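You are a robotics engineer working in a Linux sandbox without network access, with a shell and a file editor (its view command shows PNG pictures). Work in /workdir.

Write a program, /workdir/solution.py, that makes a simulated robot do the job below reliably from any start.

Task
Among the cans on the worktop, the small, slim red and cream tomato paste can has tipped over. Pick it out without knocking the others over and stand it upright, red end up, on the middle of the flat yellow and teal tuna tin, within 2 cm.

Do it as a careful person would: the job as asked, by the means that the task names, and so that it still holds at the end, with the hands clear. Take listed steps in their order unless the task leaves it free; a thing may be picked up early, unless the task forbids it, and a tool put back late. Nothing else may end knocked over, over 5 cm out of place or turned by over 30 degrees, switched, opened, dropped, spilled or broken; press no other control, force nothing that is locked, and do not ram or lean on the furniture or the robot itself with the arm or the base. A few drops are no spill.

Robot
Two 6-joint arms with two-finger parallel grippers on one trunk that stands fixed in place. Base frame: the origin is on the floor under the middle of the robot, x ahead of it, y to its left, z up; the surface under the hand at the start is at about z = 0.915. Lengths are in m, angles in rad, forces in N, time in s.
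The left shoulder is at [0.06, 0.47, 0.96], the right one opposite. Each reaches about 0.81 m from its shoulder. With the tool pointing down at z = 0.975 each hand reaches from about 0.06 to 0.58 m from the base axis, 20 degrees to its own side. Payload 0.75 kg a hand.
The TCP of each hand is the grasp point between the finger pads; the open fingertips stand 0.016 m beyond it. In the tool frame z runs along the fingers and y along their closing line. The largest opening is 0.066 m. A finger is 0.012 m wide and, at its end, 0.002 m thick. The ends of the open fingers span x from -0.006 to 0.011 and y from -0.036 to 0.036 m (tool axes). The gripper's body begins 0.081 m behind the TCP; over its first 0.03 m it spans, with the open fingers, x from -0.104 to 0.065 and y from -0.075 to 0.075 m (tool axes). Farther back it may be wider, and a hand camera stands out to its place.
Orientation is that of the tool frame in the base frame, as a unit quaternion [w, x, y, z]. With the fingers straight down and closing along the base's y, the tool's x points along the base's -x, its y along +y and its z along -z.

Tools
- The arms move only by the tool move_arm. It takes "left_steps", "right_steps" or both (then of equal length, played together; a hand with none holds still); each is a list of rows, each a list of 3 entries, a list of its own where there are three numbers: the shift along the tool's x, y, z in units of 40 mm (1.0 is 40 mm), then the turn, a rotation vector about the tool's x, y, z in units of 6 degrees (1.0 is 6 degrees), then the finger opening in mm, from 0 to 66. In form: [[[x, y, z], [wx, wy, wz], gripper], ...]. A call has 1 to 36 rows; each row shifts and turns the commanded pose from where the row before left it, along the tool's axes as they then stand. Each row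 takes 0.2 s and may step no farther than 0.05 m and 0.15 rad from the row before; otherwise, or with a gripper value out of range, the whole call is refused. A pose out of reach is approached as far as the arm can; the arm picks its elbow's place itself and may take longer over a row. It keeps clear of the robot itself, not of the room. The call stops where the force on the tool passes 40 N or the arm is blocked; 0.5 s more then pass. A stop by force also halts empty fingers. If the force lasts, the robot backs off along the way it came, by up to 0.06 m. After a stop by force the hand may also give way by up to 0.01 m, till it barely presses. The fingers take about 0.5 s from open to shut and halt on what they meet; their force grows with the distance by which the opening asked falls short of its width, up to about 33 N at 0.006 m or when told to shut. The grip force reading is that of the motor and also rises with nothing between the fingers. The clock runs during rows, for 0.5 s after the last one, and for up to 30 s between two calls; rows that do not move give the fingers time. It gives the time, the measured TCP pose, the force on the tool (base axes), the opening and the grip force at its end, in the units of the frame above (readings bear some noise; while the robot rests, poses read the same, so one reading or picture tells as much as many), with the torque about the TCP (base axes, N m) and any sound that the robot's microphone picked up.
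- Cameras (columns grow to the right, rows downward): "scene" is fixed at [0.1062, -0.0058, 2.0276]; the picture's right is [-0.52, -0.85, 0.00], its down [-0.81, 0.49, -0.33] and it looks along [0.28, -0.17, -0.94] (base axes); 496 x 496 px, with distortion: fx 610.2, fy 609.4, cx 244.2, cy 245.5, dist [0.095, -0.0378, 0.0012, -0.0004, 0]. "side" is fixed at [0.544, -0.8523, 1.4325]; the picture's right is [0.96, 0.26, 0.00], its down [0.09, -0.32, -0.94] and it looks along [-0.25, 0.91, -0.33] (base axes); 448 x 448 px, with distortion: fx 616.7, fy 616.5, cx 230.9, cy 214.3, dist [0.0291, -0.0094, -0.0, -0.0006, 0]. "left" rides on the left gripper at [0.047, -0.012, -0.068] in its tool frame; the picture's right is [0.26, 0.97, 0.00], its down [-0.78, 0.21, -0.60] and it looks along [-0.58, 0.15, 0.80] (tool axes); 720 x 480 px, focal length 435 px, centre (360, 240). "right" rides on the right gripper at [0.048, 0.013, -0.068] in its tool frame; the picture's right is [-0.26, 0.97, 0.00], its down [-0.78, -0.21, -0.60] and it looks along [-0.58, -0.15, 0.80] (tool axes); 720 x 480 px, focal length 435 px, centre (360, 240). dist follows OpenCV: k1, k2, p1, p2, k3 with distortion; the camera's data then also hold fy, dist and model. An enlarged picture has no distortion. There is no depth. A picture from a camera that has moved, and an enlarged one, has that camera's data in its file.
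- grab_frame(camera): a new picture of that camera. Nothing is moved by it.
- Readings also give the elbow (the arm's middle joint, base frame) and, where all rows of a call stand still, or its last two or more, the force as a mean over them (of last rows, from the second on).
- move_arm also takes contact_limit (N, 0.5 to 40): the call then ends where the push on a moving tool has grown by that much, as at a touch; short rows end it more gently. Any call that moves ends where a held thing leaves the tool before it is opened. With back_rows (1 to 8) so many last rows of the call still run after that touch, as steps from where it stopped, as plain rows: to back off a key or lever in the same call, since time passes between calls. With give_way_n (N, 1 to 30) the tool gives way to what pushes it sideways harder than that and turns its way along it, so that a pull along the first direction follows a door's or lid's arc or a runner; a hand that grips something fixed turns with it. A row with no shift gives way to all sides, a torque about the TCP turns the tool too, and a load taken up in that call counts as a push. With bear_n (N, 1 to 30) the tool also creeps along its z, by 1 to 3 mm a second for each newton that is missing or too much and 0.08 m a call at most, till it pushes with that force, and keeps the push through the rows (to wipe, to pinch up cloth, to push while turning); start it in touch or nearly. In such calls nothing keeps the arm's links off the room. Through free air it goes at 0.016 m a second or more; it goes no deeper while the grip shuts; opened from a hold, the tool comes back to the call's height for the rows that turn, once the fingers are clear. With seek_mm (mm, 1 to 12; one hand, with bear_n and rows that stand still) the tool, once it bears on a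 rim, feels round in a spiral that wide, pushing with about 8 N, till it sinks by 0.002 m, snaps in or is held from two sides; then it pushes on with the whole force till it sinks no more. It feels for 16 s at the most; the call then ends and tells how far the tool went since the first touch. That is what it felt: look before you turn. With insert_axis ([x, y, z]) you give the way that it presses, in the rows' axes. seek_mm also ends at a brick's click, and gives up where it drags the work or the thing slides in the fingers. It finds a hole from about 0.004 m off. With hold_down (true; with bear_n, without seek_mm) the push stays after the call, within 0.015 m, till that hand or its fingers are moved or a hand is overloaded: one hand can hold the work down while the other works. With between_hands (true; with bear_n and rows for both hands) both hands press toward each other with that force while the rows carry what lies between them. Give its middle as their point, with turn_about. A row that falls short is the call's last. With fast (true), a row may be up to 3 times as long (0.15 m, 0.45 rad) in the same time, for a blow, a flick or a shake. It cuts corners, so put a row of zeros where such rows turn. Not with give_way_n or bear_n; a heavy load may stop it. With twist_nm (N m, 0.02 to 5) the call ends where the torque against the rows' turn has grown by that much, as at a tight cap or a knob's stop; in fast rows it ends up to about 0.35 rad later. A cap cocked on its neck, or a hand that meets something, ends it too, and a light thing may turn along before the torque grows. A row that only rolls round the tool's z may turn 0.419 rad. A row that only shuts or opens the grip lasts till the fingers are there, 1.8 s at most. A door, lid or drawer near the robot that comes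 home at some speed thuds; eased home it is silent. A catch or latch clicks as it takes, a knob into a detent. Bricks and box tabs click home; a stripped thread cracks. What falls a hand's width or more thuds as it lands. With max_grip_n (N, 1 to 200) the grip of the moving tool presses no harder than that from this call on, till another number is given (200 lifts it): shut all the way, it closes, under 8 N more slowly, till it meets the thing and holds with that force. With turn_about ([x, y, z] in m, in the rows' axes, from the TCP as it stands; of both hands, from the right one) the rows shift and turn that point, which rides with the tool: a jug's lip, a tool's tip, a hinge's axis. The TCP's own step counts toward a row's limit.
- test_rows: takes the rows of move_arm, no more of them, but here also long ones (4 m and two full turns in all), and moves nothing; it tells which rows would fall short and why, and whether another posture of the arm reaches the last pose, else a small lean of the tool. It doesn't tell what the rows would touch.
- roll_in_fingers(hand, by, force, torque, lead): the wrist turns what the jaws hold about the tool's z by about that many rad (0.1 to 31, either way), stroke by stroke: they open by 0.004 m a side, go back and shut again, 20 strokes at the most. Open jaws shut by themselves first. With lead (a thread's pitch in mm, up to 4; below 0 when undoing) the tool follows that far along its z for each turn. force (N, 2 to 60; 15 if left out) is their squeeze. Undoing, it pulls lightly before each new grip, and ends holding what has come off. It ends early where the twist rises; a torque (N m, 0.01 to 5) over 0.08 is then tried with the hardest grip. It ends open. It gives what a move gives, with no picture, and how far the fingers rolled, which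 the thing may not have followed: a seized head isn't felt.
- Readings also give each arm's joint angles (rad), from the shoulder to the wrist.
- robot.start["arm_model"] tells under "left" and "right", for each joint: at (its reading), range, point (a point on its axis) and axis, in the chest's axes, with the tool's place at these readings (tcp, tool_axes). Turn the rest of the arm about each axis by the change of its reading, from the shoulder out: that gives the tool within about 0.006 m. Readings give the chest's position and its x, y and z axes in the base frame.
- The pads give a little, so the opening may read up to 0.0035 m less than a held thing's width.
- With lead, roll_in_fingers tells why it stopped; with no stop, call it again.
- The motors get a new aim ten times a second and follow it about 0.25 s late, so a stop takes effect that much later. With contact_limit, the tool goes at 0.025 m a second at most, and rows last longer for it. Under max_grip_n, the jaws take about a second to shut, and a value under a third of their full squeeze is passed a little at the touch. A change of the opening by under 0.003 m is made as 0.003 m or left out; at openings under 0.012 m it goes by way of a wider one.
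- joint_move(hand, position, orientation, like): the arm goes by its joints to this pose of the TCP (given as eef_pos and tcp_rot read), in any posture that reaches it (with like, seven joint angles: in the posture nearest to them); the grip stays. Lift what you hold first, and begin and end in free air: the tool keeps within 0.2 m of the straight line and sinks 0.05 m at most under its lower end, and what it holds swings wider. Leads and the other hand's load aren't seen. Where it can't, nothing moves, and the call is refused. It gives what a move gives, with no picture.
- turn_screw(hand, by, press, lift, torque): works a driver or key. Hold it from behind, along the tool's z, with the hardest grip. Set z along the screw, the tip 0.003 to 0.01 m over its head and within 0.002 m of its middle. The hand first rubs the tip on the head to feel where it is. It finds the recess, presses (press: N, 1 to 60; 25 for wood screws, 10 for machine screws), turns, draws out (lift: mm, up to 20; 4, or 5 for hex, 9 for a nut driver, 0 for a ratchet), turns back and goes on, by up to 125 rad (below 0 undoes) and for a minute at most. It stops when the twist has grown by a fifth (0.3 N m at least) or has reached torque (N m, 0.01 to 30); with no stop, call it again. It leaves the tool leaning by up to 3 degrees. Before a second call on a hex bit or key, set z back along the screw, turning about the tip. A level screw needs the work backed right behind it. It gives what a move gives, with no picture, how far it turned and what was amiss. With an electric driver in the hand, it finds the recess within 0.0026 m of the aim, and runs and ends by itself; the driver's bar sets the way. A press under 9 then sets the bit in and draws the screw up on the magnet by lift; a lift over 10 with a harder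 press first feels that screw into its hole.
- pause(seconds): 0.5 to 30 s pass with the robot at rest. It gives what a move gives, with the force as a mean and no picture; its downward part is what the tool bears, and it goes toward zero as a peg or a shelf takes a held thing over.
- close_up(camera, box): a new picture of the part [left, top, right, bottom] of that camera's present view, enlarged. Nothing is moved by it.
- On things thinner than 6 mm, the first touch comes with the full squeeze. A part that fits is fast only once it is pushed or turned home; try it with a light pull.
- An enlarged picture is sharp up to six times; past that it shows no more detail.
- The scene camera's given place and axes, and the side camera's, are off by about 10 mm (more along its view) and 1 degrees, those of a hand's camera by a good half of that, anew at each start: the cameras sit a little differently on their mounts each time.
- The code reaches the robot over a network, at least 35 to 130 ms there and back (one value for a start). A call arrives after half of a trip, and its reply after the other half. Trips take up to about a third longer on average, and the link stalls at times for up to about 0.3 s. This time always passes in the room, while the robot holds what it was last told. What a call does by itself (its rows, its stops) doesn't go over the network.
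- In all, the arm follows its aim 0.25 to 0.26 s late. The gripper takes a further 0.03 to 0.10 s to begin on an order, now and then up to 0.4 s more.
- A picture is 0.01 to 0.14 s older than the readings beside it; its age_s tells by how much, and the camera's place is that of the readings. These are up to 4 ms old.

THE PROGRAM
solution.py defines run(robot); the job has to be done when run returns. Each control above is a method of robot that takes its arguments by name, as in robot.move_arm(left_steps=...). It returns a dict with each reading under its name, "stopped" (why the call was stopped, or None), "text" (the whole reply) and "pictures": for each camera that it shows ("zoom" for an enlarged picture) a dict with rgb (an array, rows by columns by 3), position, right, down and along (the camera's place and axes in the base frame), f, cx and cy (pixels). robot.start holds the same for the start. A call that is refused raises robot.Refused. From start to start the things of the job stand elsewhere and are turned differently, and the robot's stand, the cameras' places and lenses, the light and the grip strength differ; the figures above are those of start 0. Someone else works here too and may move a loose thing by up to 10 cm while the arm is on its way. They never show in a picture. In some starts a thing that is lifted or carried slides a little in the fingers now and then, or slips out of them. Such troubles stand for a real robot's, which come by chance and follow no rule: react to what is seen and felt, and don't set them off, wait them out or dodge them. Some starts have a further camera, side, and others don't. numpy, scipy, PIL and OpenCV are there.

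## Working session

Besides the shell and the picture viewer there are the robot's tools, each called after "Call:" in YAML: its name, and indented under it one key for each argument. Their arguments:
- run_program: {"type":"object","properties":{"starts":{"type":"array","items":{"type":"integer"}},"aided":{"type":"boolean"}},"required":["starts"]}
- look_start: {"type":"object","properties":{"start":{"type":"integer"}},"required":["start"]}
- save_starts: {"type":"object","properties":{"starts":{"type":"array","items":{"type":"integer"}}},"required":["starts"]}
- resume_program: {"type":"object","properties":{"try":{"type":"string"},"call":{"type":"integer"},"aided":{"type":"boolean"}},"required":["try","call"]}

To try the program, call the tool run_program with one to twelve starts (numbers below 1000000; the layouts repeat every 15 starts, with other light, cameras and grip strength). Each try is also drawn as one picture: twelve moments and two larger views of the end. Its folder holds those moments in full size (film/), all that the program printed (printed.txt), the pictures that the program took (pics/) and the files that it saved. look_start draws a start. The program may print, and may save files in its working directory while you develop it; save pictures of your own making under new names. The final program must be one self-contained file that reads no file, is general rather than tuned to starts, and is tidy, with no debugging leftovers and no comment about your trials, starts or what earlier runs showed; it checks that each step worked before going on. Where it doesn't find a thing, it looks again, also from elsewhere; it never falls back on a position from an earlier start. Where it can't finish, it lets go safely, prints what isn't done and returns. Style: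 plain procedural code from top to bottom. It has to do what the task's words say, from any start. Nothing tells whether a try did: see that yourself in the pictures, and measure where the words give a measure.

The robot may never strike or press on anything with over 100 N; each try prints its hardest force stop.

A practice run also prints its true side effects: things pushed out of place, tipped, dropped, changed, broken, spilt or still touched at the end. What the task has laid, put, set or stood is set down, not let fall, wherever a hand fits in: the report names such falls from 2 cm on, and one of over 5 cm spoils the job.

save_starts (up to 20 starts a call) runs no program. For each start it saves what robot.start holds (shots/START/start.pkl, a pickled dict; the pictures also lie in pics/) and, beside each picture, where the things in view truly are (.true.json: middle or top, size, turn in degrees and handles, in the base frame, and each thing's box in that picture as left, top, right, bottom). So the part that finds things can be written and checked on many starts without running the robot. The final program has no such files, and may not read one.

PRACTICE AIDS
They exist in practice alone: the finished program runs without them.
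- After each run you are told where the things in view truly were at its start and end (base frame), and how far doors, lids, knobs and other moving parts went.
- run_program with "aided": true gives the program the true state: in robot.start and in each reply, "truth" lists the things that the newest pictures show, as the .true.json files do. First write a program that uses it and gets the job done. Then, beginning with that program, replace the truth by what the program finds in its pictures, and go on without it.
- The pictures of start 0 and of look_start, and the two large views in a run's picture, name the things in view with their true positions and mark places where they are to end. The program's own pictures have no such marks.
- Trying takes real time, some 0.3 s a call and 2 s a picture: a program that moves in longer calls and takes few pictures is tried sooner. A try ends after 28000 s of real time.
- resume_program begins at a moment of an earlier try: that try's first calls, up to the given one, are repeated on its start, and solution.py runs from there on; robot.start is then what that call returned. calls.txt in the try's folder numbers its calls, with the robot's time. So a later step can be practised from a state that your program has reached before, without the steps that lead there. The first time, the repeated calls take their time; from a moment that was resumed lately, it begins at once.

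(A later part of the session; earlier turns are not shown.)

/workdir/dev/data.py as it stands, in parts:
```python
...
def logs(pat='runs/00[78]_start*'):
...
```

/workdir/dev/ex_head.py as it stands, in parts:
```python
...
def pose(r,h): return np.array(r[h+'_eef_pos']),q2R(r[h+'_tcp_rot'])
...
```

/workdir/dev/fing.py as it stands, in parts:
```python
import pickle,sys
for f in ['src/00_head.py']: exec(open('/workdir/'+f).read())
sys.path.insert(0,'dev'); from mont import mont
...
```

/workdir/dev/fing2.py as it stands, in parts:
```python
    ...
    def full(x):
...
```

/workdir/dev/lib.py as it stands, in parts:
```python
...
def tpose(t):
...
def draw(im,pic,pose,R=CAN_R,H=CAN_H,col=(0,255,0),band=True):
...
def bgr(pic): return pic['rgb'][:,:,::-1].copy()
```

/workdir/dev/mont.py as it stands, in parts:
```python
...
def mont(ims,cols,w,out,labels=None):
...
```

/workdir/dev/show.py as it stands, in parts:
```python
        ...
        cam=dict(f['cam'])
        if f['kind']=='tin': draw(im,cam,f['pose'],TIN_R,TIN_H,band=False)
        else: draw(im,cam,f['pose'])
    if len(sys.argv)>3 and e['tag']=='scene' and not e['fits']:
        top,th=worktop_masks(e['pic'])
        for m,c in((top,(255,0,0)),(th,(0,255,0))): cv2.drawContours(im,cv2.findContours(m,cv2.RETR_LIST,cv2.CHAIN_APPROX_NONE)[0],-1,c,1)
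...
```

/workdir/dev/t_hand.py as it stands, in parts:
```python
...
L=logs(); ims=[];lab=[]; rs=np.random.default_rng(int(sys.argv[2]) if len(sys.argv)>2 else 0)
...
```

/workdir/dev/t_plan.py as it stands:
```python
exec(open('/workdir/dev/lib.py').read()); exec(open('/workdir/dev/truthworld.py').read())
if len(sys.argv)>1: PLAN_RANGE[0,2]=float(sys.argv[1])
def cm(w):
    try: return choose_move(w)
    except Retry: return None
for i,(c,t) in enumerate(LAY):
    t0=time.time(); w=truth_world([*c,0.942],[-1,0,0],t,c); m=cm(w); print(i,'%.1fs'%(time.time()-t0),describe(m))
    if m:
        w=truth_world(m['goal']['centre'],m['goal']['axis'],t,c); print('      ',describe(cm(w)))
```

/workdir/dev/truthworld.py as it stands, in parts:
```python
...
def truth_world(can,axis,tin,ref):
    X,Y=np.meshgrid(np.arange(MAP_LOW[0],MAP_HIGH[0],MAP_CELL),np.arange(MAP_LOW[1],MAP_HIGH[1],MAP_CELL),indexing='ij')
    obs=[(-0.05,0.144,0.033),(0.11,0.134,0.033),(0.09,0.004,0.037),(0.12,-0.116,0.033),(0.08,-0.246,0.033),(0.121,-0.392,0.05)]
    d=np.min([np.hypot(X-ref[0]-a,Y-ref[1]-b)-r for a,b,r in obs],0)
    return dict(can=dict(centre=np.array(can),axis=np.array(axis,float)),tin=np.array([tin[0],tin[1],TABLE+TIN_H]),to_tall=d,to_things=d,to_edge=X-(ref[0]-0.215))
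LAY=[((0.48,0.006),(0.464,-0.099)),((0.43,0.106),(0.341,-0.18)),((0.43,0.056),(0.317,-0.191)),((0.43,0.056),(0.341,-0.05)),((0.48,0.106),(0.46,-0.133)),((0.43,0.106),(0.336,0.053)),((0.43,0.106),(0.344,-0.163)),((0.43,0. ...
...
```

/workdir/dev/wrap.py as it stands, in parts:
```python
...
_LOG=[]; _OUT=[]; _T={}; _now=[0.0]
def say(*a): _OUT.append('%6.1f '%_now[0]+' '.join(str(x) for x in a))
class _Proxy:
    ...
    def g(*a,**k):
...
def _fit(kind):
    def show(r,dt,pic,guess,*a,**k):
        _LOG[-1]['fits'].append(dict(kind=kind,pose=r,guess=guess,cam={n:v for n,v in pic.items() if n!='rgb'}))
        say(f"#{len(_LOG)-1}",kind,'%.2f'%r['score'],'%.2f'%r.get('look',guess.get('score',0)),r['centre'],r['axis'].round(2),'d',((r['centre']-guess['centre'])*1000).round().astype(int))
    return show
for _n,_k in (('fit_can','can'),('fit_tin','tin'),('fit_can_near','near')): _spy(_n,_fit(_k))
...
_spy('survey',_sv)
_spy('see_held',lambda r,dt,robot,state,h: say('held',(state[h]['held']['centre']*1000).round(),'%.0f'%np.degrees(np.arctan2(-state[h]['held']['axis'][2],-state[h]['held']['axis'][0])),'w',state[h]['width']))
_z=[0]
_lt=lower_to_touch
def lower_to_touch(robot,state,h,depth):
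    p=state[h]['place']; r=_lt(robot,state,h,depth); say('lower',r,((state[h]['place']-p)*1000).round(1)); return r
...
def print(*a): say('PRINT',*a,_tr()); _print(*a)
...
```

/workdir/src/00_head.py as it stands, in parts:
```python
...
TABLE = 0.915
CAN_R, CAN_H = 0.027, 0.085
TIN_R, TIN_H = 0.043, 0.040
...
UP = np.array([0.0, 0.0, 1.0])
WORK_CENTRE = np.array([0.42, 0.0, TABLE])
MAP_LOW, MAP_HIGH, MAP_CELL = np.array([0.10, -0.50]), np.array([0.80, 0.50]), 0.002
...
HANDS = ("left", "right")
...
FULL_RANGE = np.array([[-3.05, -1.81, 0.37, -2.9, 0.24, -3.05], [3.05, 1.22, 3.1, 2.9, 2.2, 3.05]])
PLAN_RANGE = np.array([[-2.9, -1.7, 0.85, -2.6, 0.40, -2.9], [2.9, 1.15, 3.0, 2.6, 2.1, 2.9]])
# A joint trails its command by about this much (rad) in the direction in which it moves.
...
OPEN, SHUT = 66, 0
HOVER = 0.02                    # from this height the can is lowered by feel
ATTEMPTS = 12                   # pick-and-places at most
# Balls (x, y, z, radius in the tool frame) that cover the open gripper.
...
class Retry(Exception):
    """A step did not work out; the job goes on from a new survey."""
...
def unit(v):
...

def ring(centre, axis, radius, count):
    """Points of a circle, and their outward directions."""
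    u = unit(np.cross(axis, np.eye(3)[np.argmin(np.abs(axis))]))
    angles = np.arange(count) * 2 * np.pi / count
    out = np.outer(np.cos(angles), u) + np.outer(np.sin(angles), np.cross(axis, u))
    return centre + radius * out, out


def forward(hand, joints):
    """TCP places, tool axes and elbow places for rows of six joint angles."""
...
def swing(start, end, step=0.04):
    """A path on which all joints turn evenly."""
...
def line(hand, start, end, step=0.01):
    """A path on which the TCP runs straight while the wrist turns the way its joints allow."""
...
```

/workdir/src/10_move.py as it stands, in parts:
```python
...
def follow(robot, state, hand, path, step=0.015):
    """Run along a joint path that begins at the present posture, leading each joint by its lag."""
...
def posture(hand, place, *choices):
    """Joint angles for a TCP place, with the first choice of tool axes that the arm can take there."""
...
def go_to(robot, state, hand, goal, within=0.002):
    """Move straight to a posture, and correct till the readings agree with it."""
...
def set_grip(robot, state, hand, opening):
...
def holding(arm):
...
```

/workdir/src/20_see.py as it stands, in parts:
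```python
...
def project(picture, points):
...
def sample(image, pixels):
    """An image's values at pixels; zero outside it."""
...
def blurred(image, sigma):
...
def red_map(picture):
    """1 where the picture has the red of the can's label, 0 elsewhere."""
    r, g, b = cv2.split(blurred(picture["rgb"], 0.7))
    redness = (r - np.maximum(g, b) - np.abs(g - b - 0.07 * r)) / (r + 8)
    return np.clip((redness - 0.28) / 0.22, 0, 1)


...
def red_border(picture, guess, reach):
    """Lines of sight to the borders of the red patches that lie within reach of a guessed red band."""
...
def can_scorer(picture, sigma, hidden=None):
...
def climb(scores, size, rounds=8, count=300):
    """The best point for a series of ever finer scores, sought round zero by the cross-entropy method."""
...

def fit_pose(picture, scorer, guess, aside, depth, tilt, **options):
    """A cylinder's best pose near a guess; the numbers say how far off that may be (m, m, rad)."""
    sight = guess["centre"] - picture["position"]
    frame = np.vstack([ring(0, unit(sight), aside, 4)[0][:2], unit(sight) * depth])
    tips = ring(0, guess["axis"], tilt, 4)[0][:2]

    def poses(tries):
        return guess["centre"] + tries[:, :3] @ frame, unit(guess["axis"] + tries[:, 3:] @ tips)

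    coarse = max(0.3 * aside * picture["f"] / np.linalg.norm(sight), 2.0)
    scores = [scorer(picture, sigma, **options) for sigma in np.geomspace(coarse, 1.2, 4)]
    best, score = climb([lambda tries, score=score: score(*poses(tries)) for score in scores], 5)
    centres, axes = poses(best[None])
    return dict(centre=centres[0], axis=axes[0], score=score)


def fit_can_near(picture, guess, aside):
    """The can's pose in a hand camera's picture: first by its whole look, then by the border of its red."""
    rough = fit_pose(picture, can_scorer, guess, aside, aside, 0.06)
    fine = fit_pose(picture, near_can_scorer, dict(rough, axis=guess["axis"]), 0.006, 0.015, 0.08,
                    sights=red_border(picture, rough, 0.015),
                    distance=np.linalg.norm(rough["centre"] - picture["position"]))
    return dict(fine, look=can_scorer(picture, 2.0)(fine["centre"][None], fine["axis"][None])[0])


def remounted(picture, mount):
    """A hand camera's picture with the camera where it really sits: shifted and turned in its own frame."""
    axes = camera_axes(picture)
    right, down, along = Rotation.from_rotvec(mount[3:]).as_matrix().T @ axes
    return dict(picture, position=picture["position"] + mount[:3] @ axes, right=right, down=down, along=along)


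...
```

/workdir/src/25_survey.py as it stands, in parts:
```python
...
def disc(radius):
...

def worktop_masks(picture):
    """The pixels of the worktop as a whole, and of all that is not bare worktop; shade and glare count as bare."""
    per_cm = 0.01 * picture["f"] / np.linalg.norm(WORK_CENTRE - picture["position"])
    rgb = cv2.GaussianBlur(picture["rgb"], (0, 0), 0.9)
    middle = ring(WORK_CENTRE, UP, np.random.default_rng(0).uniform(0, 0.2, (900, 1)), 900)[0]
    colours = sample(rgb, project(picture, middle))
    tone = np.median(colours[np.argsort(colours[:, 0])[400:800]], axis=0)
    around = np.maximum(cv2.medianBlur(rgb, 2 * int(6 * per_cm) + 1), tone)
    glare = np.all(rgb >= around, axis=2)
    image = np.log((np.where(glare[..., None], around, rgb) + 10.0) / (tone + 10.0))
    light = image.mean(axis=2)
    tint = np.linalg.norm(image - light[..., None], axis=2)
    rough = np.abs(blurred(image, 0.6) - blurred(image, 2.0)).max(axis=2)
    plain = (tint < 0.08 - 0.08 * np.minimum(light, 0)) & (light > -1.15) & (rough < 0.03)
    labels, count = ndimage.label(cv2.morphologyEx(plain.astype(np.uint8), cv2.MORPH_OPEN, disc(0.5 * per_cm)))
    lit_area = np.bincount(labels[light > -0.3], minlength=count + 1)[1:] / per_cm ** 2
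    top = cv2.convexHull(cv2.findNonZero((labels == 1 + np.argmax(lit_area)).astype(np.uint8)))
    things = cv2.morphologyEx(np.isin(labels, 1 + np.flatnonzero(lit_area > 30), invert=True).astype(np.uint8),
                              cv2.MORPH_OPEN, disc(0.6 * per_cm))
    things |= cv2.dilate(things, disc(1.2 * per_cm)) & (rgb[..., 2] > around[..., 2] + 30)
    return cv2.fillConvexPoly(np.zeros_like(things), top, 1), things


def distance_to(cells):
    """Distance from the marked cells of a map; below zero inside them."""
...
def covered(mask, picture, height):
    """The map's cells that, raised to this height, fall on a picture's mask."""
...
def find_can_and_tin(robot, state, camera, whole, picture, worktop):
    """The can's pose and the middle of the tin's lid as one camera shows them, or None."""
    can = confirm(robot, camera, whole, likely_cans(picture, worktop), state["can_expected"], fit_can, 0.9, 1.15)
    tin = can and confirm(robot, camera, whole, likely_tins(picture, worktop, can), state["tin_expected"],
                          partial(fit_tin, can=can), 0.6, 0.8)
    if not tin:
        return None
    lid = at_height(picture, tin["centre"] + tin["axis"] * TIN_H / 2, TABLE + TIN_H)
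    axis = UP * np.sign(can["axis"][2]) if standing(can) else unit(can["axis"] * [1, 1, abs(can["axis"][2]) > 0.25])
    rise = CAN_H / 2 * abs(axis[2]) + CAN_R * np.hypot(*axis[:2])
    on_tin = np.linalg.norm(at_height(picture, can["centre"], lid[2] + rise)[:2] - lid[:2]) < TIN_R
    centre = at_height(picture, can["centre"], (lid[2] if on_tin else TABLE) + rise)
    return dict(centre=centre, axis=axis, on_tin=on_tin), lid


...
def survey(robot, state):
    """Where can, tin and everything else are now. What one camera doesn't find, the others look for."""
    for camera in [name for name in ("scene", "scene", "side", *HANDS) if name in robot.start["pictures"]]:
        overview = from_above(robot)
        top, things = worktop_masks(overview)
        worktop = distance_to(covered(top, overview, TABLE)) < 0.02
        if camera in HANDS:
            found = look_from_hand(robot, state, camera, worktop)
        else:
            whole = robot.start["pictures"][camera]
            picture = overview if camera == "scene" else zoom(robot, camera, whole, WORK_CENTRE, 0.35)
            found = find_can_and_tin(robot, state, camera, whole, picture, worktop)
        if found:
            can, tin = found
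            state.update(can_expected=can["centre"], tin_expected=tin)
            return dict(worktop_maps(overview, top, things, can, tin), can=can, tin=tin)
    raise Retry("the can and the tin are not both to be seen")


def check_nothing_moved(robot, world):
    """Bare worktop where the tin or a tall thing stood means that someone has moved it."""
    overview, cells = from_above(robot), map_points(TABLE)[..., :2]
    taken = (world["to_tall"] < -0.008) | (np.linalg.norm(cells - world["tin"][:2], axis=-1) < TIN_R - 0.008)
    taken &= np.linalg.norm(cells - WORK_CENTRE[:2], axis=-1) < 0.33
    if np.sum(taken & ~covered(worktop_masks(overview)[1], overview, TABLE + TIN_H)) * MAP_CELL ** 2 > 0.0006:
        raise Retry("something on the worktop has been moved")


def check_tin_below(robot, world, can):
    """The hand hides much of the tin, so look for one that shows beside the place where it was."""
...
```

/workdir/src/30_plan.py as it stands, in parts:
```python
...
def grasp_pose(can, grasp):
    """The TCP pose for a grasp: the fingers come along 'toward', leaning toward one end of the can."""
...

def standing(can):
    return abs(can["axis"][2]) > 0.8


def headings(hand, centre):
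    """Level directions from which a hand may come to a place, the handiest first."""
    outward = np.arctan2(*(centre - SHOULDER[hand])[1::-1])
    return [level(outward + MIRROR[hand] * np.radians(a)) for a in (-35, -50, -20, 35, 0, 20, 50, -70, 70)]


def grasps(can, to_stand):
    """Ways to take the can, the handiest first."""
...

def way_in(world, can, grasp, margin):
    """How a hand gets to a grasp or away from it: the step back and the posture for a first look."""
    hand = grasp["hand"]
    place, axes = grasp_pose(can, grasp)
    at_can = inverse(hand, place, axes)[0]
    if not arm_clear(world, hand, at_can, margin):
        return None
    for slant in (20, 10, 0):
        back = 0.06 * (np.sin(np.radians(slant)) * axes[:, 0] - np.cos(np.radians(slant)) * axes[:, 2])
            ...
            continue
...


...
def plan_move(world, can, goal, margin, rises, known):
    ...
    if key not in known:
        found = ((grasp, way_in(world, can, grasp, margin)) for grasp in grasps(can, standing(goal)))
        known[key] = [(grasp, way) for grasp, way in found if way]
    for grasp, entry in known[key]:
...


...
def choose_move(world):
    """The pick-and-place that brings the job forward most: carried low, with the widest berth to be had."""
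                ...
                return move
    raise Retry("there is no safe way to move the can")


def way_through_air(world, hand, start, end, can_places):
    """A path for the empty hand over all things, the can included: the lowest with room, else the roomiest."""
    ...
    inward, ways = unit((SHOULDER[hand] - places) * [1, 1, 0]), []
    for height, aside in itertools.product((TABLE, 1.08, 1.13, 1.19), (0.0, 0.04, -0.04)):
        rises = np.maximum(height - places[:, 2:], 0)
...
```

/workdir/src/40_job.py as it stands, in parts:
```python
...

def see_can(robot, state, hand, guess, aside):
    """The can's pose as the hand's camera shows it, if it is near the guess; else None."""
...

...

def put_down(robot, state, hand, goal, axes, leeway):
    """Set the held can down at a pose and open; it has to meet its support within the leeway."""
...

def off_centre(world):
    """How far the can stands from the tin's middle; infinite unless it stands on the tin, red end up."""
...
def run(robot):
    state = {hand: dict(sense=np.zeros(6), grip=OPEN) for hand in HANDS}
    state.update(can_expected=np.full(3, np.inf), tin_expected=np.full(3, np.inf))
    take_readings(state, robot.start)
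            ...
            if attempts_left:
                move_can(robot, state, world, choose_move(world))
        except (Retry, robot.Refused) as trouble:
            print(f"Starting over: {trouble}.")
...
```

```bash
cd /workdir && cat > dev/sub.py <<'EOF'
def sub(p,*pairs):
    s=open(p).read()
    for a,b in pairs:
        assert a in s,(p,a)
        s=s.replace(a,b)
    open(p,'w').write(s)
def between(p,a,b,new):
    s=open(p).read(); i=s.index(a); j=s.index(b,i) if b else len(s)
    open(p,'w').write(s[:i]+new+s[j:])
EOF
python3 - <<'EOF'
exec(open('dev/sub.py').read())
sub('src/00_head.py',('-1.7, 0.85,','-1.7, 0.75,'),('ATTEMPTS = 12 ','ATTEMPTS = 16 '),
('''def ring(centre''','''def standing(can):
    return abs(can["axis"][2]) > 0.8


def half_height(axis):
    """How high the can's middle is above its lowest point."""
    return CAN_H / 2 * abs(axis[2]) + CAN_R * np.hypot(*axis[:2])


def ring(centre'''))
sub('src/30_plan.py',('''def standing(can):
    return abs(can["axis"][2]) > 0.8


''',''),('itertools.product((TABLE, 1.08, 1.13, 1.19)','itertools.product((1.08, 1.13, 1.19)'),
('''        found = ((grasp, way_in(world, can, grasp, margin)) for grasp in grasps(can, standing(goal)))
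''','''        fresh = [grasp for grasp in grasps(can, standing(goal)) if times_failed(world, grasp) < 2]
        found = ((grasp, way_in(world, can, grasp, margin)) for grasp in fresh)
'''),
('''def way_in(''','''def times_failed(world, grasp):
    return sum(other["hand"] == grasp["hand"] and other["toward"] @ grasp["toward"] > 0.95 for other in world["failed"])


def way_in('''),
('''    raise Retry("there is no safe way to move the can")''','''    world["failed"].clear()
    raise Retry("there is no safe way to move the can")'''))
between('src/20_see.py','def fit_pose(','def remounted(','''def fit_pose(picture, scorer, guess, aside, depth, tilt, **options):
    """A cylinder's best pose near a guess; the numbers say how far off that may be (m, m, rad).

    A guess that is pinched between the fingers has hardly any play along their closing line.
    """
    sight, pinch = guess["centre"] - picture["position"], guess.get("pinch", np.zeros(3))
    play = np.eye(3) - 0.92 * np.outer(pinch, pinch)
    shifts = np.vstack([ring(0, unit(sight), aside, 4)[0][:2], unit(sight) * depth]) @ play
    tips = ring(0, guess["axis"], tilt, 4)[0][:2] @ play

    def poses(tries):
        return guess["centre"] + tries[:, :3] @ shifts, unit(guess["axis"] + tries[:, 3:] @ tips)

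    coarse = max(0.3 * aside * picture["f"] / np.linalg.norm(sight), 2.0)
    scores = [scorer(picture, sigma, **options) for sigma in np.geomspace(coarse, 1.2, 4)]
    best, score = climb([lambda tries, score=score: score(*poses(tries)) for score in scores], 5)
    centres, axes = poses(best[None])
    return dict(centre=centres[0], axis=axes[0], score=score)


def fit_can_near(picture, guess, aside, tilt):
    """The can's pose in a hand camera's picture, by its whole look and then by the border of its red; or None."""
    rough = fit_pose(picture, can_scorer, guess, aside, aside, tilt)
    fine = fit_pose(picture, near_can_scorer, dict(guess, centre=rough["centre"]), 0.006, 0.015, 1.3 * tilt,
                    sights=red_border(picture, rough, 0.015),
                    distance=np.linalg.norm(rough["centre"] - picture["position"]))
    look = can_scorer(picture, 2.0)(fine["centre"][None], fine["axis"][None])[0]
    return dict(fine, score=fine["score"] + look) if fine["score"] > 0.3 and look > 0.95 else None


''')
sub('src/20_see.py',('/ (r + 8)\n    return np.clip((redness - 0.28) / 0.22, 0, 1)','/ (r + 16)\n    return np.clip((redness - 0.27) / 0.21, 0, 1)'))
between('src/25_survey.py','def worktop_masks(','    around =','''def worktop_tone(picture):
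    """The colour of the bare, lit worktop."""
    middle = ring(WORK_CENTRE, UP, np.random.default_rng(0).uniform(0, 0.2, (900, 1)), 900)[0]
    colours = sample(blurred(picture["rgb"], 0.9), project(picture, middle))
    return np.median(colours[np.argsort(colours[:, 0])[400:800]], axis=0)


def worktop_masks(picture, tone):
    """The pixels of the worktop as a whole, and of all that is not bare worktop; shade and glare count as bare."""
    per_cm = 0.01 * picture["f"] / np.linalg.norm(WORK_CENTRE - picture["position"])
    rgb = cv2.GaussianBlur(picture["rgb"], (0, 0), 0.9)
''')
sub('src/25_survey.py',('''    return cv2.fillConvexPoly(np.zeros_like(things), top, 1), things
''','''    things = cv2.morphologyEx(things, cv2.MORPH_CLOSE, disc(0.6 * per_cm))
    return cv2.fillConvexPoly(np.zeros_like(things), top, 1), things
'''),
('''        top, things = worktop_masks(overview)
''','''        tone = worktop_tone(overview)
        top, things = worktop_masks(overview, tone)
'''),('can=can, tin=tin)\n    raise','can=can, tin=tin, tone=tone, failed=state["failed"])\n    raise'),
('''    rise = CAN_H / 2 * abs(axis[2]) + CAN_R * np.hypot(*axis[:2])
''','''    rise = half_height(axis)
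'''),
('''    if np.sum(taken & ~covered(worktop_masks(overview)[1], overview, TABLE + TIN_H)) * MAP_CELL ** 2 > 0.0006:
''','''    vacated = taken & ~covered(worktop_masks(overview, world["tone"])[1], overview, TABLE + TIN_H)
    if vacated.any() and distance_to(vacated).min() < -0.009:
'''))
between('src/40_job.py','def see_can(','def lower_to_touch(','''def hand_picture(robot, state, hand):
    return remounted(robot.grab_frame(camera=hand)["pictures"][hand], state[hand]["mount"])


def see_can(robot, state, hand, guess, aside):
    """The can's pose as the hand's camera shows it; it has to be near the guess."""
    for widen in (1.0, 1.4):
        can = fit_can_near(hand_picture(robot, state, hand), guess, widen * aside, 0.06)
        if can and can["axis"] @ guess["axis"] > 0.85 and np.linalg.norm(can["centre"] - guess["centre"]) < 2.6 * aside:
            return can
    raise Retry("the can is not where it was")


def see_held(robot, state, hand):
    """Bring the can's pose in the fingers up to date, and tell how far it has slid there."""
    arm = state[hand]
    if not holding(arm):
        raise Retry("the can is not in the fingers")
    picture, place, axes, held = hand_picture(robot, state, hand), arm["place"], arm["axes"], arm["held"]
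    guesses = [dict(centre=place + axes @ held["centre"] - drop * UP, axis=axes @ held["axis"], pinch=axes[:, 1])
               for drop in (0.0, 0.03)]
    fits = [fit for fit in (fit_can_near(picture, guess, 0.012, 0.1) for guess in guesses) if fit]
    if fits:
        can = max(fits, key=lambda fit: fit["score"])
        arm["held"] = dict(centre=(can["centre"] - place) @ axes * [1, 0, 1], axis=unit(can["axis"] @ axes * [1, 0, 1]))
    return np.linalg.norm(arm["held"]["centre"] - held["centre"])


def take_can(robot, state, move):
    """Close in on the can in steps, aiming anew from each, and grip it. Gives its pose as the arm reads it."""
    hand, entry, planned = move["hand"], move["entry"], grasp_pose(move["can"], move["grasp"])[1]
    can = see_can(robot, state, hand, move["can"], 0.022)
    places, axes, _ = forward(hand, line(hand, entry["far"], entry["near"]))
    halfway = places[len(places) // 2] + can["centre"] - move["can"]["centre"]
    go_to(robot, state, hand, posture(hand, halfway, axes[len(axes) // 2]), 0.02)
    for share, aside, within in ((1.0, 0.009, 0.02), (0.6, 0.008, 0.002), (0.0, 0.005, 0.002)):
        can = see_can(robot, state, hand, can, aside)
        place, axes = grasp_pose(can, move["grasp"])
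        go_to(robot, state, hand, posture(hand, place + share * entry["back"], axes, planned), within)
    set_grip(robot, state, hand, SHUT)
    state[hand]["held"] = move["held"]
    see_held(robot, state, hand)
    return can


def posture_for(state, hand, pose, height=0.0):
    """The posture, with nearly the pose's tool axes, in which the held can hangs this high over that pose."""
    held = state[hand]["held"]
    righted = Rotation.from_rotvec(np.cross(pose["tool"] @ held["axis"], pose["axis"])).as_matrix() @ pose["tool"]
    return posture(hand, pose["centre"] + height * UP - righted @ held["centre"], righted, pose["tool"])


def carry_to(robot, state, hand, pose):
    follow(robot, state, hand, line(hand, state[hand]["joints"], posture_for(state, hand, pose), 0.005))


''')
between('src/40_job.py','def put_down(','def off_centre(','''def put_down(robot, state, hand, pose, leeway, back):
    """Set the held can down at a pose, where it has to meet its support within the leeway; open and step back."""
    arm = state[hand]
    go_to(robot, state, hand, posture_for(state, hand, pose, HOVER))
    if not lower_to_touch(robot, state, hand, HOVER + leeway):
        raise Retry("nothing bears the can")
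    set_grip(robot, state, hand, OPEN)
    go_to(robot, state, hand, posture(hand, arm["place"] + back, arm["axes"]), 0.008)


def stations(move, can, tool):
    """The can's poses on its way, as the arm will read them: lifted, halfway, over the goal and at the goal.

    The fixed cameras and the arm's readings disagree by about the same shift all along the way.
    """
    hand, (_, lifted, over, down) = move["hand"], move["across"]
    across, shift = line(hand, lifted, over), can["centre"] - move["can"]["centre"]
    places, tools, _ = forward(hand, [lifted, across[int(0.45 * len(across))], over, down])
    poses = [dict(centre=place + shift + axes @ move["held"]["centre"], axis=axes @ move["held"]["axis"], tool=axes)
             for place, axes in zip(places, tools)]
    poses[0]["tool"] = tool
    return [dict(pose, axis=can["axis"]) if pose["axis"] @ move["can"]["axis"] > 0.999 else pose for pose in poses]


def move_can(robot, state, world, move):
    """One pick-and-place. If the grip or the goal turns out not to be as it should, the can is put back."""
    hand, arm = move["hand"], state[move["hand"]]
    path = way_through_air(world, hand, arm["joints"], move["entry"]["far"], [move["can"]["centre"]])
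    follow(robot, state, hand, path, 0.03)
    check_nothing_moved(robot, world)
    origin = dict(take_can(robot, state, move), tool=arm["axes"])
    *way, goal = stations(move, origin, arm["axes"])
    passed = []
    try:
        check_nothing_moved(robot, world)
        for station in way:
            carry_to(robot, state, hand, station)
            passed.append(station)
            slid = see_held(robot, state, hand)
            if slid > 0.012 and len(passed) == 1:
                raise Retry("the can has slid in the fingers")
            if slid > 0.005:
                carry_to(robot, state, hand, station)
        if move["goal"]["on_tin"]:
            check_tin_below(robot, world, dict(way[-1], centre=way[-1]["centre"] - goal["centre"] + move["goal"]["centre"]))
        put_down(robot, state, hand, goal, 0.014 if move["goal"]["on_tin"] else 0.03, move["leave"]["back"])
    except Retry:
        if holding(arm):
            for station in passed[::-1]:
                carry_to(robot, state, hand, station)
                see_held(robot, state, hand)
            put_down(robot, state, hand, origin, 0.03, move["entry"]["back"])
        raise
    state["can_expected"] = move["goal"]["centre"]
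    far, axes, _ = forward(hand, move["leave"]["far"])
    shift = origin["centre"] - move["can"]["centre"]
    follow(robot, state, hand, line(hand, arm["joints"], posture(hand, far[0] + shift, axes[0])))


def park(robot, state, world):
    """Set down whatever is still held, and take the hands back to where they began."""
    for hand in HANDS:
        arm = state[hand]
        if holding(arm):
            centre, axis = (arm["axes"] @ arm["held"][part] for part in ("centre", "axis"))
            lower_to_touch(robot, state, hand, (arm["place"] + centre)[2] - half_height(axis) - TABLE + HOVER)
            set_grip(robot, state, hand, OPEN)
        if np.abs(arm["joints"] - arm["home"]).max() > 0.1:
            path = swing(arm["joints"], arm["home"])
            if world:
                path = way_through_air(world, hand, arm["joints"], arm["home"], [state["can_expected"], arm["place"]])
            follow(robot, state, hand, path, 0.03)
        if arm["grip"] != OPEN:
            set_grip(robot, state, hand, OPEN)


''')
sub('src/40_job.py',('tin_expected=np.full(3, np.inf))','tin_expected=np.full(3, np.inf), failed=[])'),
('''                move_can(robot, state, world, choose_move(world))
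''','''                move = choose_move(world)
                state["failed"].append(move["grasp"])    # counts as failed until it has worked
                move_can(robot, state, world, move)
                state["failed"].clear()
'''))
sub('dev/wrap.py',('''    def show(r,dt,pic,guess,*a,**k):
''','''    def show(r,dt,pic,guess,*a,**k):
        if r is None:
            _LOG[-1]['fits'].append(dict(kind=kind,pose=None,guess=guess,args=a,cam={n:v for n,v in pic.items() if n!='rgb'})); return say(f"#{len(_LOG)-1}",kind,'NONE')
'''),("pose=r,guess=guess,","pose=r,guess=guess,args=a,"),("'%.2f'%r.get('look',guess.get('score',0)),",""),("lambda r,dt,robot,state,h: say('held',","lambda r,dt,robot,state,h: say('held slid %.0f'%(r*1000),"))
sub('dev/show.py',("        if f['kind']=='tin'","        if f['pose'] is None: draw(im,cam,f['guess'],col=(0,0,255))\n        elif f['kind']=='tin'"),("worktop_masks(e['pic'])","worktop_masks(e['pic'],worktop_tone(L[0]['pic']))"))
sub('dev/truthworld.py',("return dict(can=","return dict(failed=[],can="))
EOF
python3 dev/t_plan.py | grep -A1 "^[059] "; cat dev/t_hand.py
```

```text
0 0.1s left lean 32 end 1 from v10 to -16 goal [0.425 0.025 0.958] lift [-0.021  0.006  0.054] q [ 1.   0.7  1.1 -0.4  1.  -2. ] [ 1.1  0.4  1.6 -1.2  0.7  1.7]
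       right lean 45 end 1.0 from 19 to 19 goal [ 0.464 -0.099  0.998] lift [-0.027 -0.009  0.068] q [ 1.1  0.6  1.2 -0.7  0.9  1.1] [ 0.9  0.3  1.6 -0.6  0.7  0.9]
--
5 4.7s left lean 32 end 1 from v0 to -5 goal [ 0.425 -0.05   0.958] lift [-0.021  0.021  0.054] q [ 1.   0.4  1.6 -0.6  0.9 -1.9] [ 1.2  0.8  1.  -1.   1.1  1.5]
       right lean 45 end 1.0 from 14 to 14 goal [0.336 0.053 0.998] lift [-0.027 -0.007  0.068] q [ 1.   0.4  1.5 -0.8  0.8  1.3] [ 1.3  0.6  1.1 -0.7  1.1  1.3]
--
9 0.4s left lean 26 end 1 from v10 to -19 goal [0.35  0.075 0.958] lift [-0.018  0.006  0.091] q [ 0.9  0.7  1.  -0.3  1.1 -2.1] [ 1.2  0.2  2.  -1.6  0.8  2.1]
       left lean 45 end 1.0 from -19 to -19 goal [ 0.391 -0.053  0.998] lift [-0.027  0.009  0.068] q [ 1.1  0.2  1.8 -0.9  0.7  1.4] [ 1.2  0.6  1.1 -0.7  1.   1.1]
exec(open('/workdir/dev/lib.py').read())
M=pickle.load(open('dev/mounts.pkl','rb'))
L=logs(); ims=[];lab=[]; rs=np.random.default_rng(int(sys.argv[2]) if len(sys.argv)>2 else 0)
kinds=sys.argv[1].split(',')
for e in L:
    k=e['tag'][1:]
    if k not in kinds: continue
    t0=time.time(); pic=remounted(e['pic'],M[e['start'],e['hand']]); g=tpose(e['truth']['tomato paste can']); arm=e['arm']
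    g2=dict(g,centre=g['centre']+rs.normal(size=3)*[0.013,0.013,0]*(k in('far','leftfar')))
    f=fit_can_near(pic,g2,0.022 if 'far' in k else 0.012); im=draw(bgr(pic),pic,f)
    print(e['start'],e['tag'],e['hand'][0],'%.2f %.2f'%(f['score'],f['look']),(f['centre']-g['centre'])*1000//1,(f['axis']-g['axis']).round(2),((f['centre']-arm['place'])@arm['axes']*1000)//1)
    ims.append(im); lab.append(f"{e['start']} {e['tag']} {f['score']:.2f}")
mont(ims,6,330,'pics/m.png',lab)
```

```bash
cd /workdir && cat > dev/t_hand.py <<'EOF'
exec(open('/workdir/dev/lib.py').read())
M=pickle.load(open('dev/mounts.pkl','rb'))
L=logs(); ims=[];lab=[]; rs=np.random.default_rng(0)
kinds=sys.argv[1].split(',')
for e in L:
    k=e['tag'][1:]
    if k not in kinds: continue
    t0=time.time(); pic=remounted(e['pic'],M[e['start'],e['hand']]); g=tpose(e['truth']['tomato paste can']); arm=e['arm']
    if k in('shut','over'):
        lean=np.radians(32 if e['tag'][0]=='0' else 45); ax=arm['axes']
        gs=[dict(centre=arm['place']+ax@[0.008,0,0.002]-d*UP,axis=ax@[-np.cos(lean),0,-np.sin(lean)],pinch=ax[:,1]) for d in(0,0.03)]
        fs=[fit_can_near(pic,q,0.012,0.1) for q in gs]; sc=[round(f['score'],2) if f else 0 for f in fs]; f=fs[int(np.argmax(sc))]
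    else:
        g2=dict(g,centre=g['centre']+rs.normal(size=3)*[0.013,0.013,0]*(k in('far','leftfar')))
        f=fit_can_near(pic,g2,0.022 if 'far' in k else 0.012,0.06); sc=f and round(f['score'],2)
    im=bgr(pic)
    if f: draw(im,pic,f); print(e['start'],e['tag'],e['hand'][0],np.array(sc),(f['centre']-g['centre'])*1000//1,((f['centre']-arm['place'])@arm['axes']*1000)//1)
    else: print(e['start'],e['tag'],'NONE')
    ims.append(im); lab.append(f"{e['start']} {e['tag']}")
mont(ims,7,285,sys.argv[2],lab)
EOF
python3 dev/t_hand.py far,near pics/m2.png > /tmp/b.txt & python3 dev/t_hand.py shut,over pics/m.png | paste - - ; wait; cat /tmp/b.txt | paste - -
```

```text
1 0shut l [2.24 2.22] [ 2. -4.  2.] [ 9. -1.  2.]	1 0over l [2.11 2.08] [  2. -11.   0.] [ 6. -2.  8.]
1 1shut r [3.03 3.03] [ 1. -2. -4.] [ 6. -1.  8.]	1 1over NONE
0 0shut l [2.62 2.61] [ 3. -6.  0.] [ 9. -1.  2.]	0 0over l [2.41 2.42] [  1. -12.   5.] [26.  0.  3.]
10 0shut l [2.2 2.2] [ 3. -3.  0.] [12.  0.  2.]	10 0over l [2.15 2.16] [ 0. -4.  0.] [10. -1.  3.]
10 1shut r [2.7 2.7] [-3. 16.  4.] [-8.  0.  9.]	10 1over r [2.47 2.46] [ 0. 13.  4.] [-9.  0.  9.]
11 0shut l [2.02 2.02] [ 5.  2. -1.] [10.  0.  3.]	11 0over l [1.98 1.98] [7. 2. 1.] [9. 1. 3.]
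11 1shut NONE	11 1over NONE
11 2shut r [1.92 1.84] [ 3. -8. -6.] [ 9. -2.  8.]	11 2over r [1.94 1.95] [ 1. -8. -7.] [ 9. -2.  8.]
14 0shut l [2.38 2.38] [-6. -7. -9.] [-1. -1.  3.]	14 0over l [2.3 2.3] [ -2. -13.   1.] [-3. -1.  3.]
14 1shut r [2.56 2.56] [-2.  7.  0.] [ 5. -1.  2.]	14 1over r [2.55 2.55] [-1.  5.  1.] [ 6. -1.  2.]
2 0shut l [2.32 2.32] [ 1. -2.  1.] [11.  0.  0.]	2 0over l [2.29 2.29] [-1. -2.  0.] [10.  0.  0.]
2 1shut NONE	2 1over NONE
2 2shut r [3.07 3.07] [-11.  17.   8.] [-13.  -1.  11.]	2 2over r [2.42 2.42] [-8. 19. 11.] [11.  2. 70.]
2 3shut NONE	2 3over NONE
2 4shut NONE	2 4over NONE
3 0shut l [2.12 2.13] [ 4. 10. -6.] [12.  0.  8.]	3 0over l [1.48 1.48] [ 0.  9. -5.] [-4. -4. 53.]
3 1shut l [2.07 2.07] [ 3.  9. -4.] [10.  0.  4.]	3 1over l [1.91 1.91] [14. 15. -4.] [7. 0. 8.]
3 2shut l [2.05 2.04] [10. 15. -6.] [-7.  1. 22.]	3 2over l [1.93 1.93] [ 9. 12. -7.] [-7.  0. 22.]
4 0shut l [2. 2.] [ 4.  1. -2.] [12. -1.  3.]	4 0over l [2.13 2.16] [ 5.  1. -1.] [15.  0. -2.]
4 1shut r [2.97 2.97] [-5.  3. -2.] [12. -2.  1.]	4 1over r [2.88 2.88] [-4.  3.  0.] [14. -2.  1.]
5 0shut l [2.49 2.49] [ -6. -11.   0.] [ 5. -1. -2.]	5 0over l [2.4 0. ] [ -8. -13.   4.] [ 5. -2. -3.]
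5 1shut NONE	5 1over NONE
5 2shut r [2.85 2.85] [-2.  2.  0.] [ 5. -1.  2.]	5 2over NONE
5 3shut l [1.86 1.86] [ -7. -11.   4.] [3. 0. 2.]	5 3over l [2.11 2.11] [ -6. -11.   5.] [2. 0. 2.]
5 4shut r [2.54 2.53] [-2.  3. -1.] [ 7. -2.  1.]	5 4over NONE
6 0shut l [2.16 2.17] [7. 0. 3.] [15.  0.  1.]	6 0over l [1.92 2.06] [ 5. -1.  7.] [14.  0.  1.]
6 1shut r [2.8 2.8] [  6. -13.  -8.] [ 3. -1. 19.]	6 1over r [2.65 2.65] [  3. -11.  -8.] [ 3. -1. 20.]
9 0shut l [2.35 2.34] [ 0. -2. -3.] [8. 0. 2.]	9 0over l [2.14 2.15] [ 0. -3. -3.] [7. 0. 2.]
9 1shut NONE	9 1over NONE
9 2shut l [2.66 2.66] [-1.  0. -3.] [9. 0. 4.]	9 2over l [2.68 2.68] [ 0. -2. -4.] [ 9. -1.  3.]
1 0far l 2.17 [ 7.  2. -2.] [-29.   0. 141.]	1 0near l 2.18 [ 5. -3.  1.] [-10.   2.  63.]
1 1far r 2.6 [ 0. -2. -2.] [-46.   2. 142.]	1 1near r 2.73 [ 3. -2. -4.] [-14.  -4.  66.]
0 0far l 2.14 [14.  9. -6.] [-21.  -6. 146.]	0 0near l 2.36 [ 7. -2. -1.] [-7.  0. 62.]
10 0far l 2.15 [ 5.  4. -4.] [-28.  -1. 139.]	10 0near l 2.29 [ 4.  0. -2.] [-11.   0.  61.]
10 1far r 2.46 [ 9. 11.  9.] [-56.  11. 140.]	10 1near r 2.51 [-1. 17.  7.] [-22.  16.  57.]
11 0far l 2.11 [5. 4. 1.] [-25.  -3. 142.]	11 0near l 2.0 [ 4.  3. -3.] [-12.  -4.  62.]
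11 1far l 2.19 [5. 9. 1.] [-46.   6. 143.]	11 1near l 2.01 [9. 7. 1.] [-58.  10. 104.]
11 2far r 2.29 [-9. -3. -5.] [-34.   1. 139.]	11 2near r 2.04 [ 0. -8. -7.] [-9. -7. 64.]
14 0far l 2.06 [  1. -10.  -3.] [-33.  12. 137.]	14 0near l 2.22 [-3. -9. -1.] [-15.   8.  56.]
14 1far r 2.46 [4. 8. 5.] [-49.  10. 141.]	14 1near r 2.56 [1. 8. 1.] [-17.   6.  61.]
2 0far l 2.2 [ 0. -4. -4.] [-34.   5. 138.]	2 0near l 2.19 [ 0. -3. -1.] [-14.   2.  60.]
2 1far r 2.65 [ 2. 14. 15.] [-54.  13. 133.]	2 1near NONE
2 2far r 2.65 [ 0. 15. 17.] [-55.  19. 131.]	2 2near r 2.08 [-9. 18. 10.] [-22.  22.  52.]
2 3far r 2.62 [ 1. 15. 16.] [-57.  14. 133.]	2 3near r 2.0 [-9. 20. 10.] [-22.  22.  51.]
2 4far r 2.54 [ 2. 14. 16.] [-53.  17. 131.]	2 4near r 2.03 [-7. 19. 10.] [-21.  21.  52.]
3 0far l 2.05 [ -7.   3. -11.] [-43.  -2. 142.]	3 0near l 2.06 [ -1.   7. -10.] [-18.  -8.  65.]
3 1far l 1.98 [-6.  1. -7.] [-43.   7. 136.]	3 1near l 1.91 [-2.  7. -7.] [-17.  -9.  62.]
3 2far l 2.22 [ -3.  14. -12.] [-30.   9. 151.]	3 2near l 2.07 [ 8. 16. -8.] [-9. 19. 67.]
4 0far l 2.07 [ 4.  7. -5.] [-30.  -6. 140.]	4 0near l 2.01 [ 5.  5. -5.] [-10.  -6.  63.]
4 1far r 2.57 [-9. 11.  0.] [-41.  14. 135.]	4 1near r 2.68 [-5.  5. -4.] [-10.   6.  59.]
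5 0far l 2.35 [  4. -11.   1.] [-30.  11. 134.]	5 0near l 2.21 [ -3. -13.   2.] [-13.  12.  53.]
5 1far r 2.5 [1. 3. 1.] [-48.   7. 140.]	5 1near NONE
5 2far r 2.59 [-2.  3.  5.] [-48.   8. 132.]	5 2near r 2.7 [-2.  3.  3.] [-16.   3.  57.]
5 3far l 1.94 [ -1. -15.   7.] [-46. -19. 133.]	5 3near l 1.98 [ -6. -14.   5.] [-16. -15.  54.]
5 4far r 2.46 [0. 4. 1.] [-42.   5. 138.]	5 4near r 2.67 [0. 3. 0.] [-16.   3.  59.]
6 0far l 2.26 [ 7. 14.  1.] [-25. -13. 135.]	6 0near l 2.16 [9. 5. 3.] [-3. -6. 60.]
6 1far r 2.54 [ -8. -10. -10.] [-31.  -2. 142.]	6 1near r 2.65 [  5. -14. -10.] [ -7. -15.  66.]
9 0far l 2.26 [ 1.  0. -9.] [-34.   2. 141.]	9 0near l 2.36 [ 0. -1. -6.] [-16.  -1.  66.]
9 1far l 2.35 [-1. -6. -1.] [-44. -11. 145.]	9 1near NONE
9 2far l 2.57 [-1. -6. -1.] [-43. -10. 143.]	9 2near l 2.66 [ 0. -3. -2.] [-13.  -3.  60.]
```

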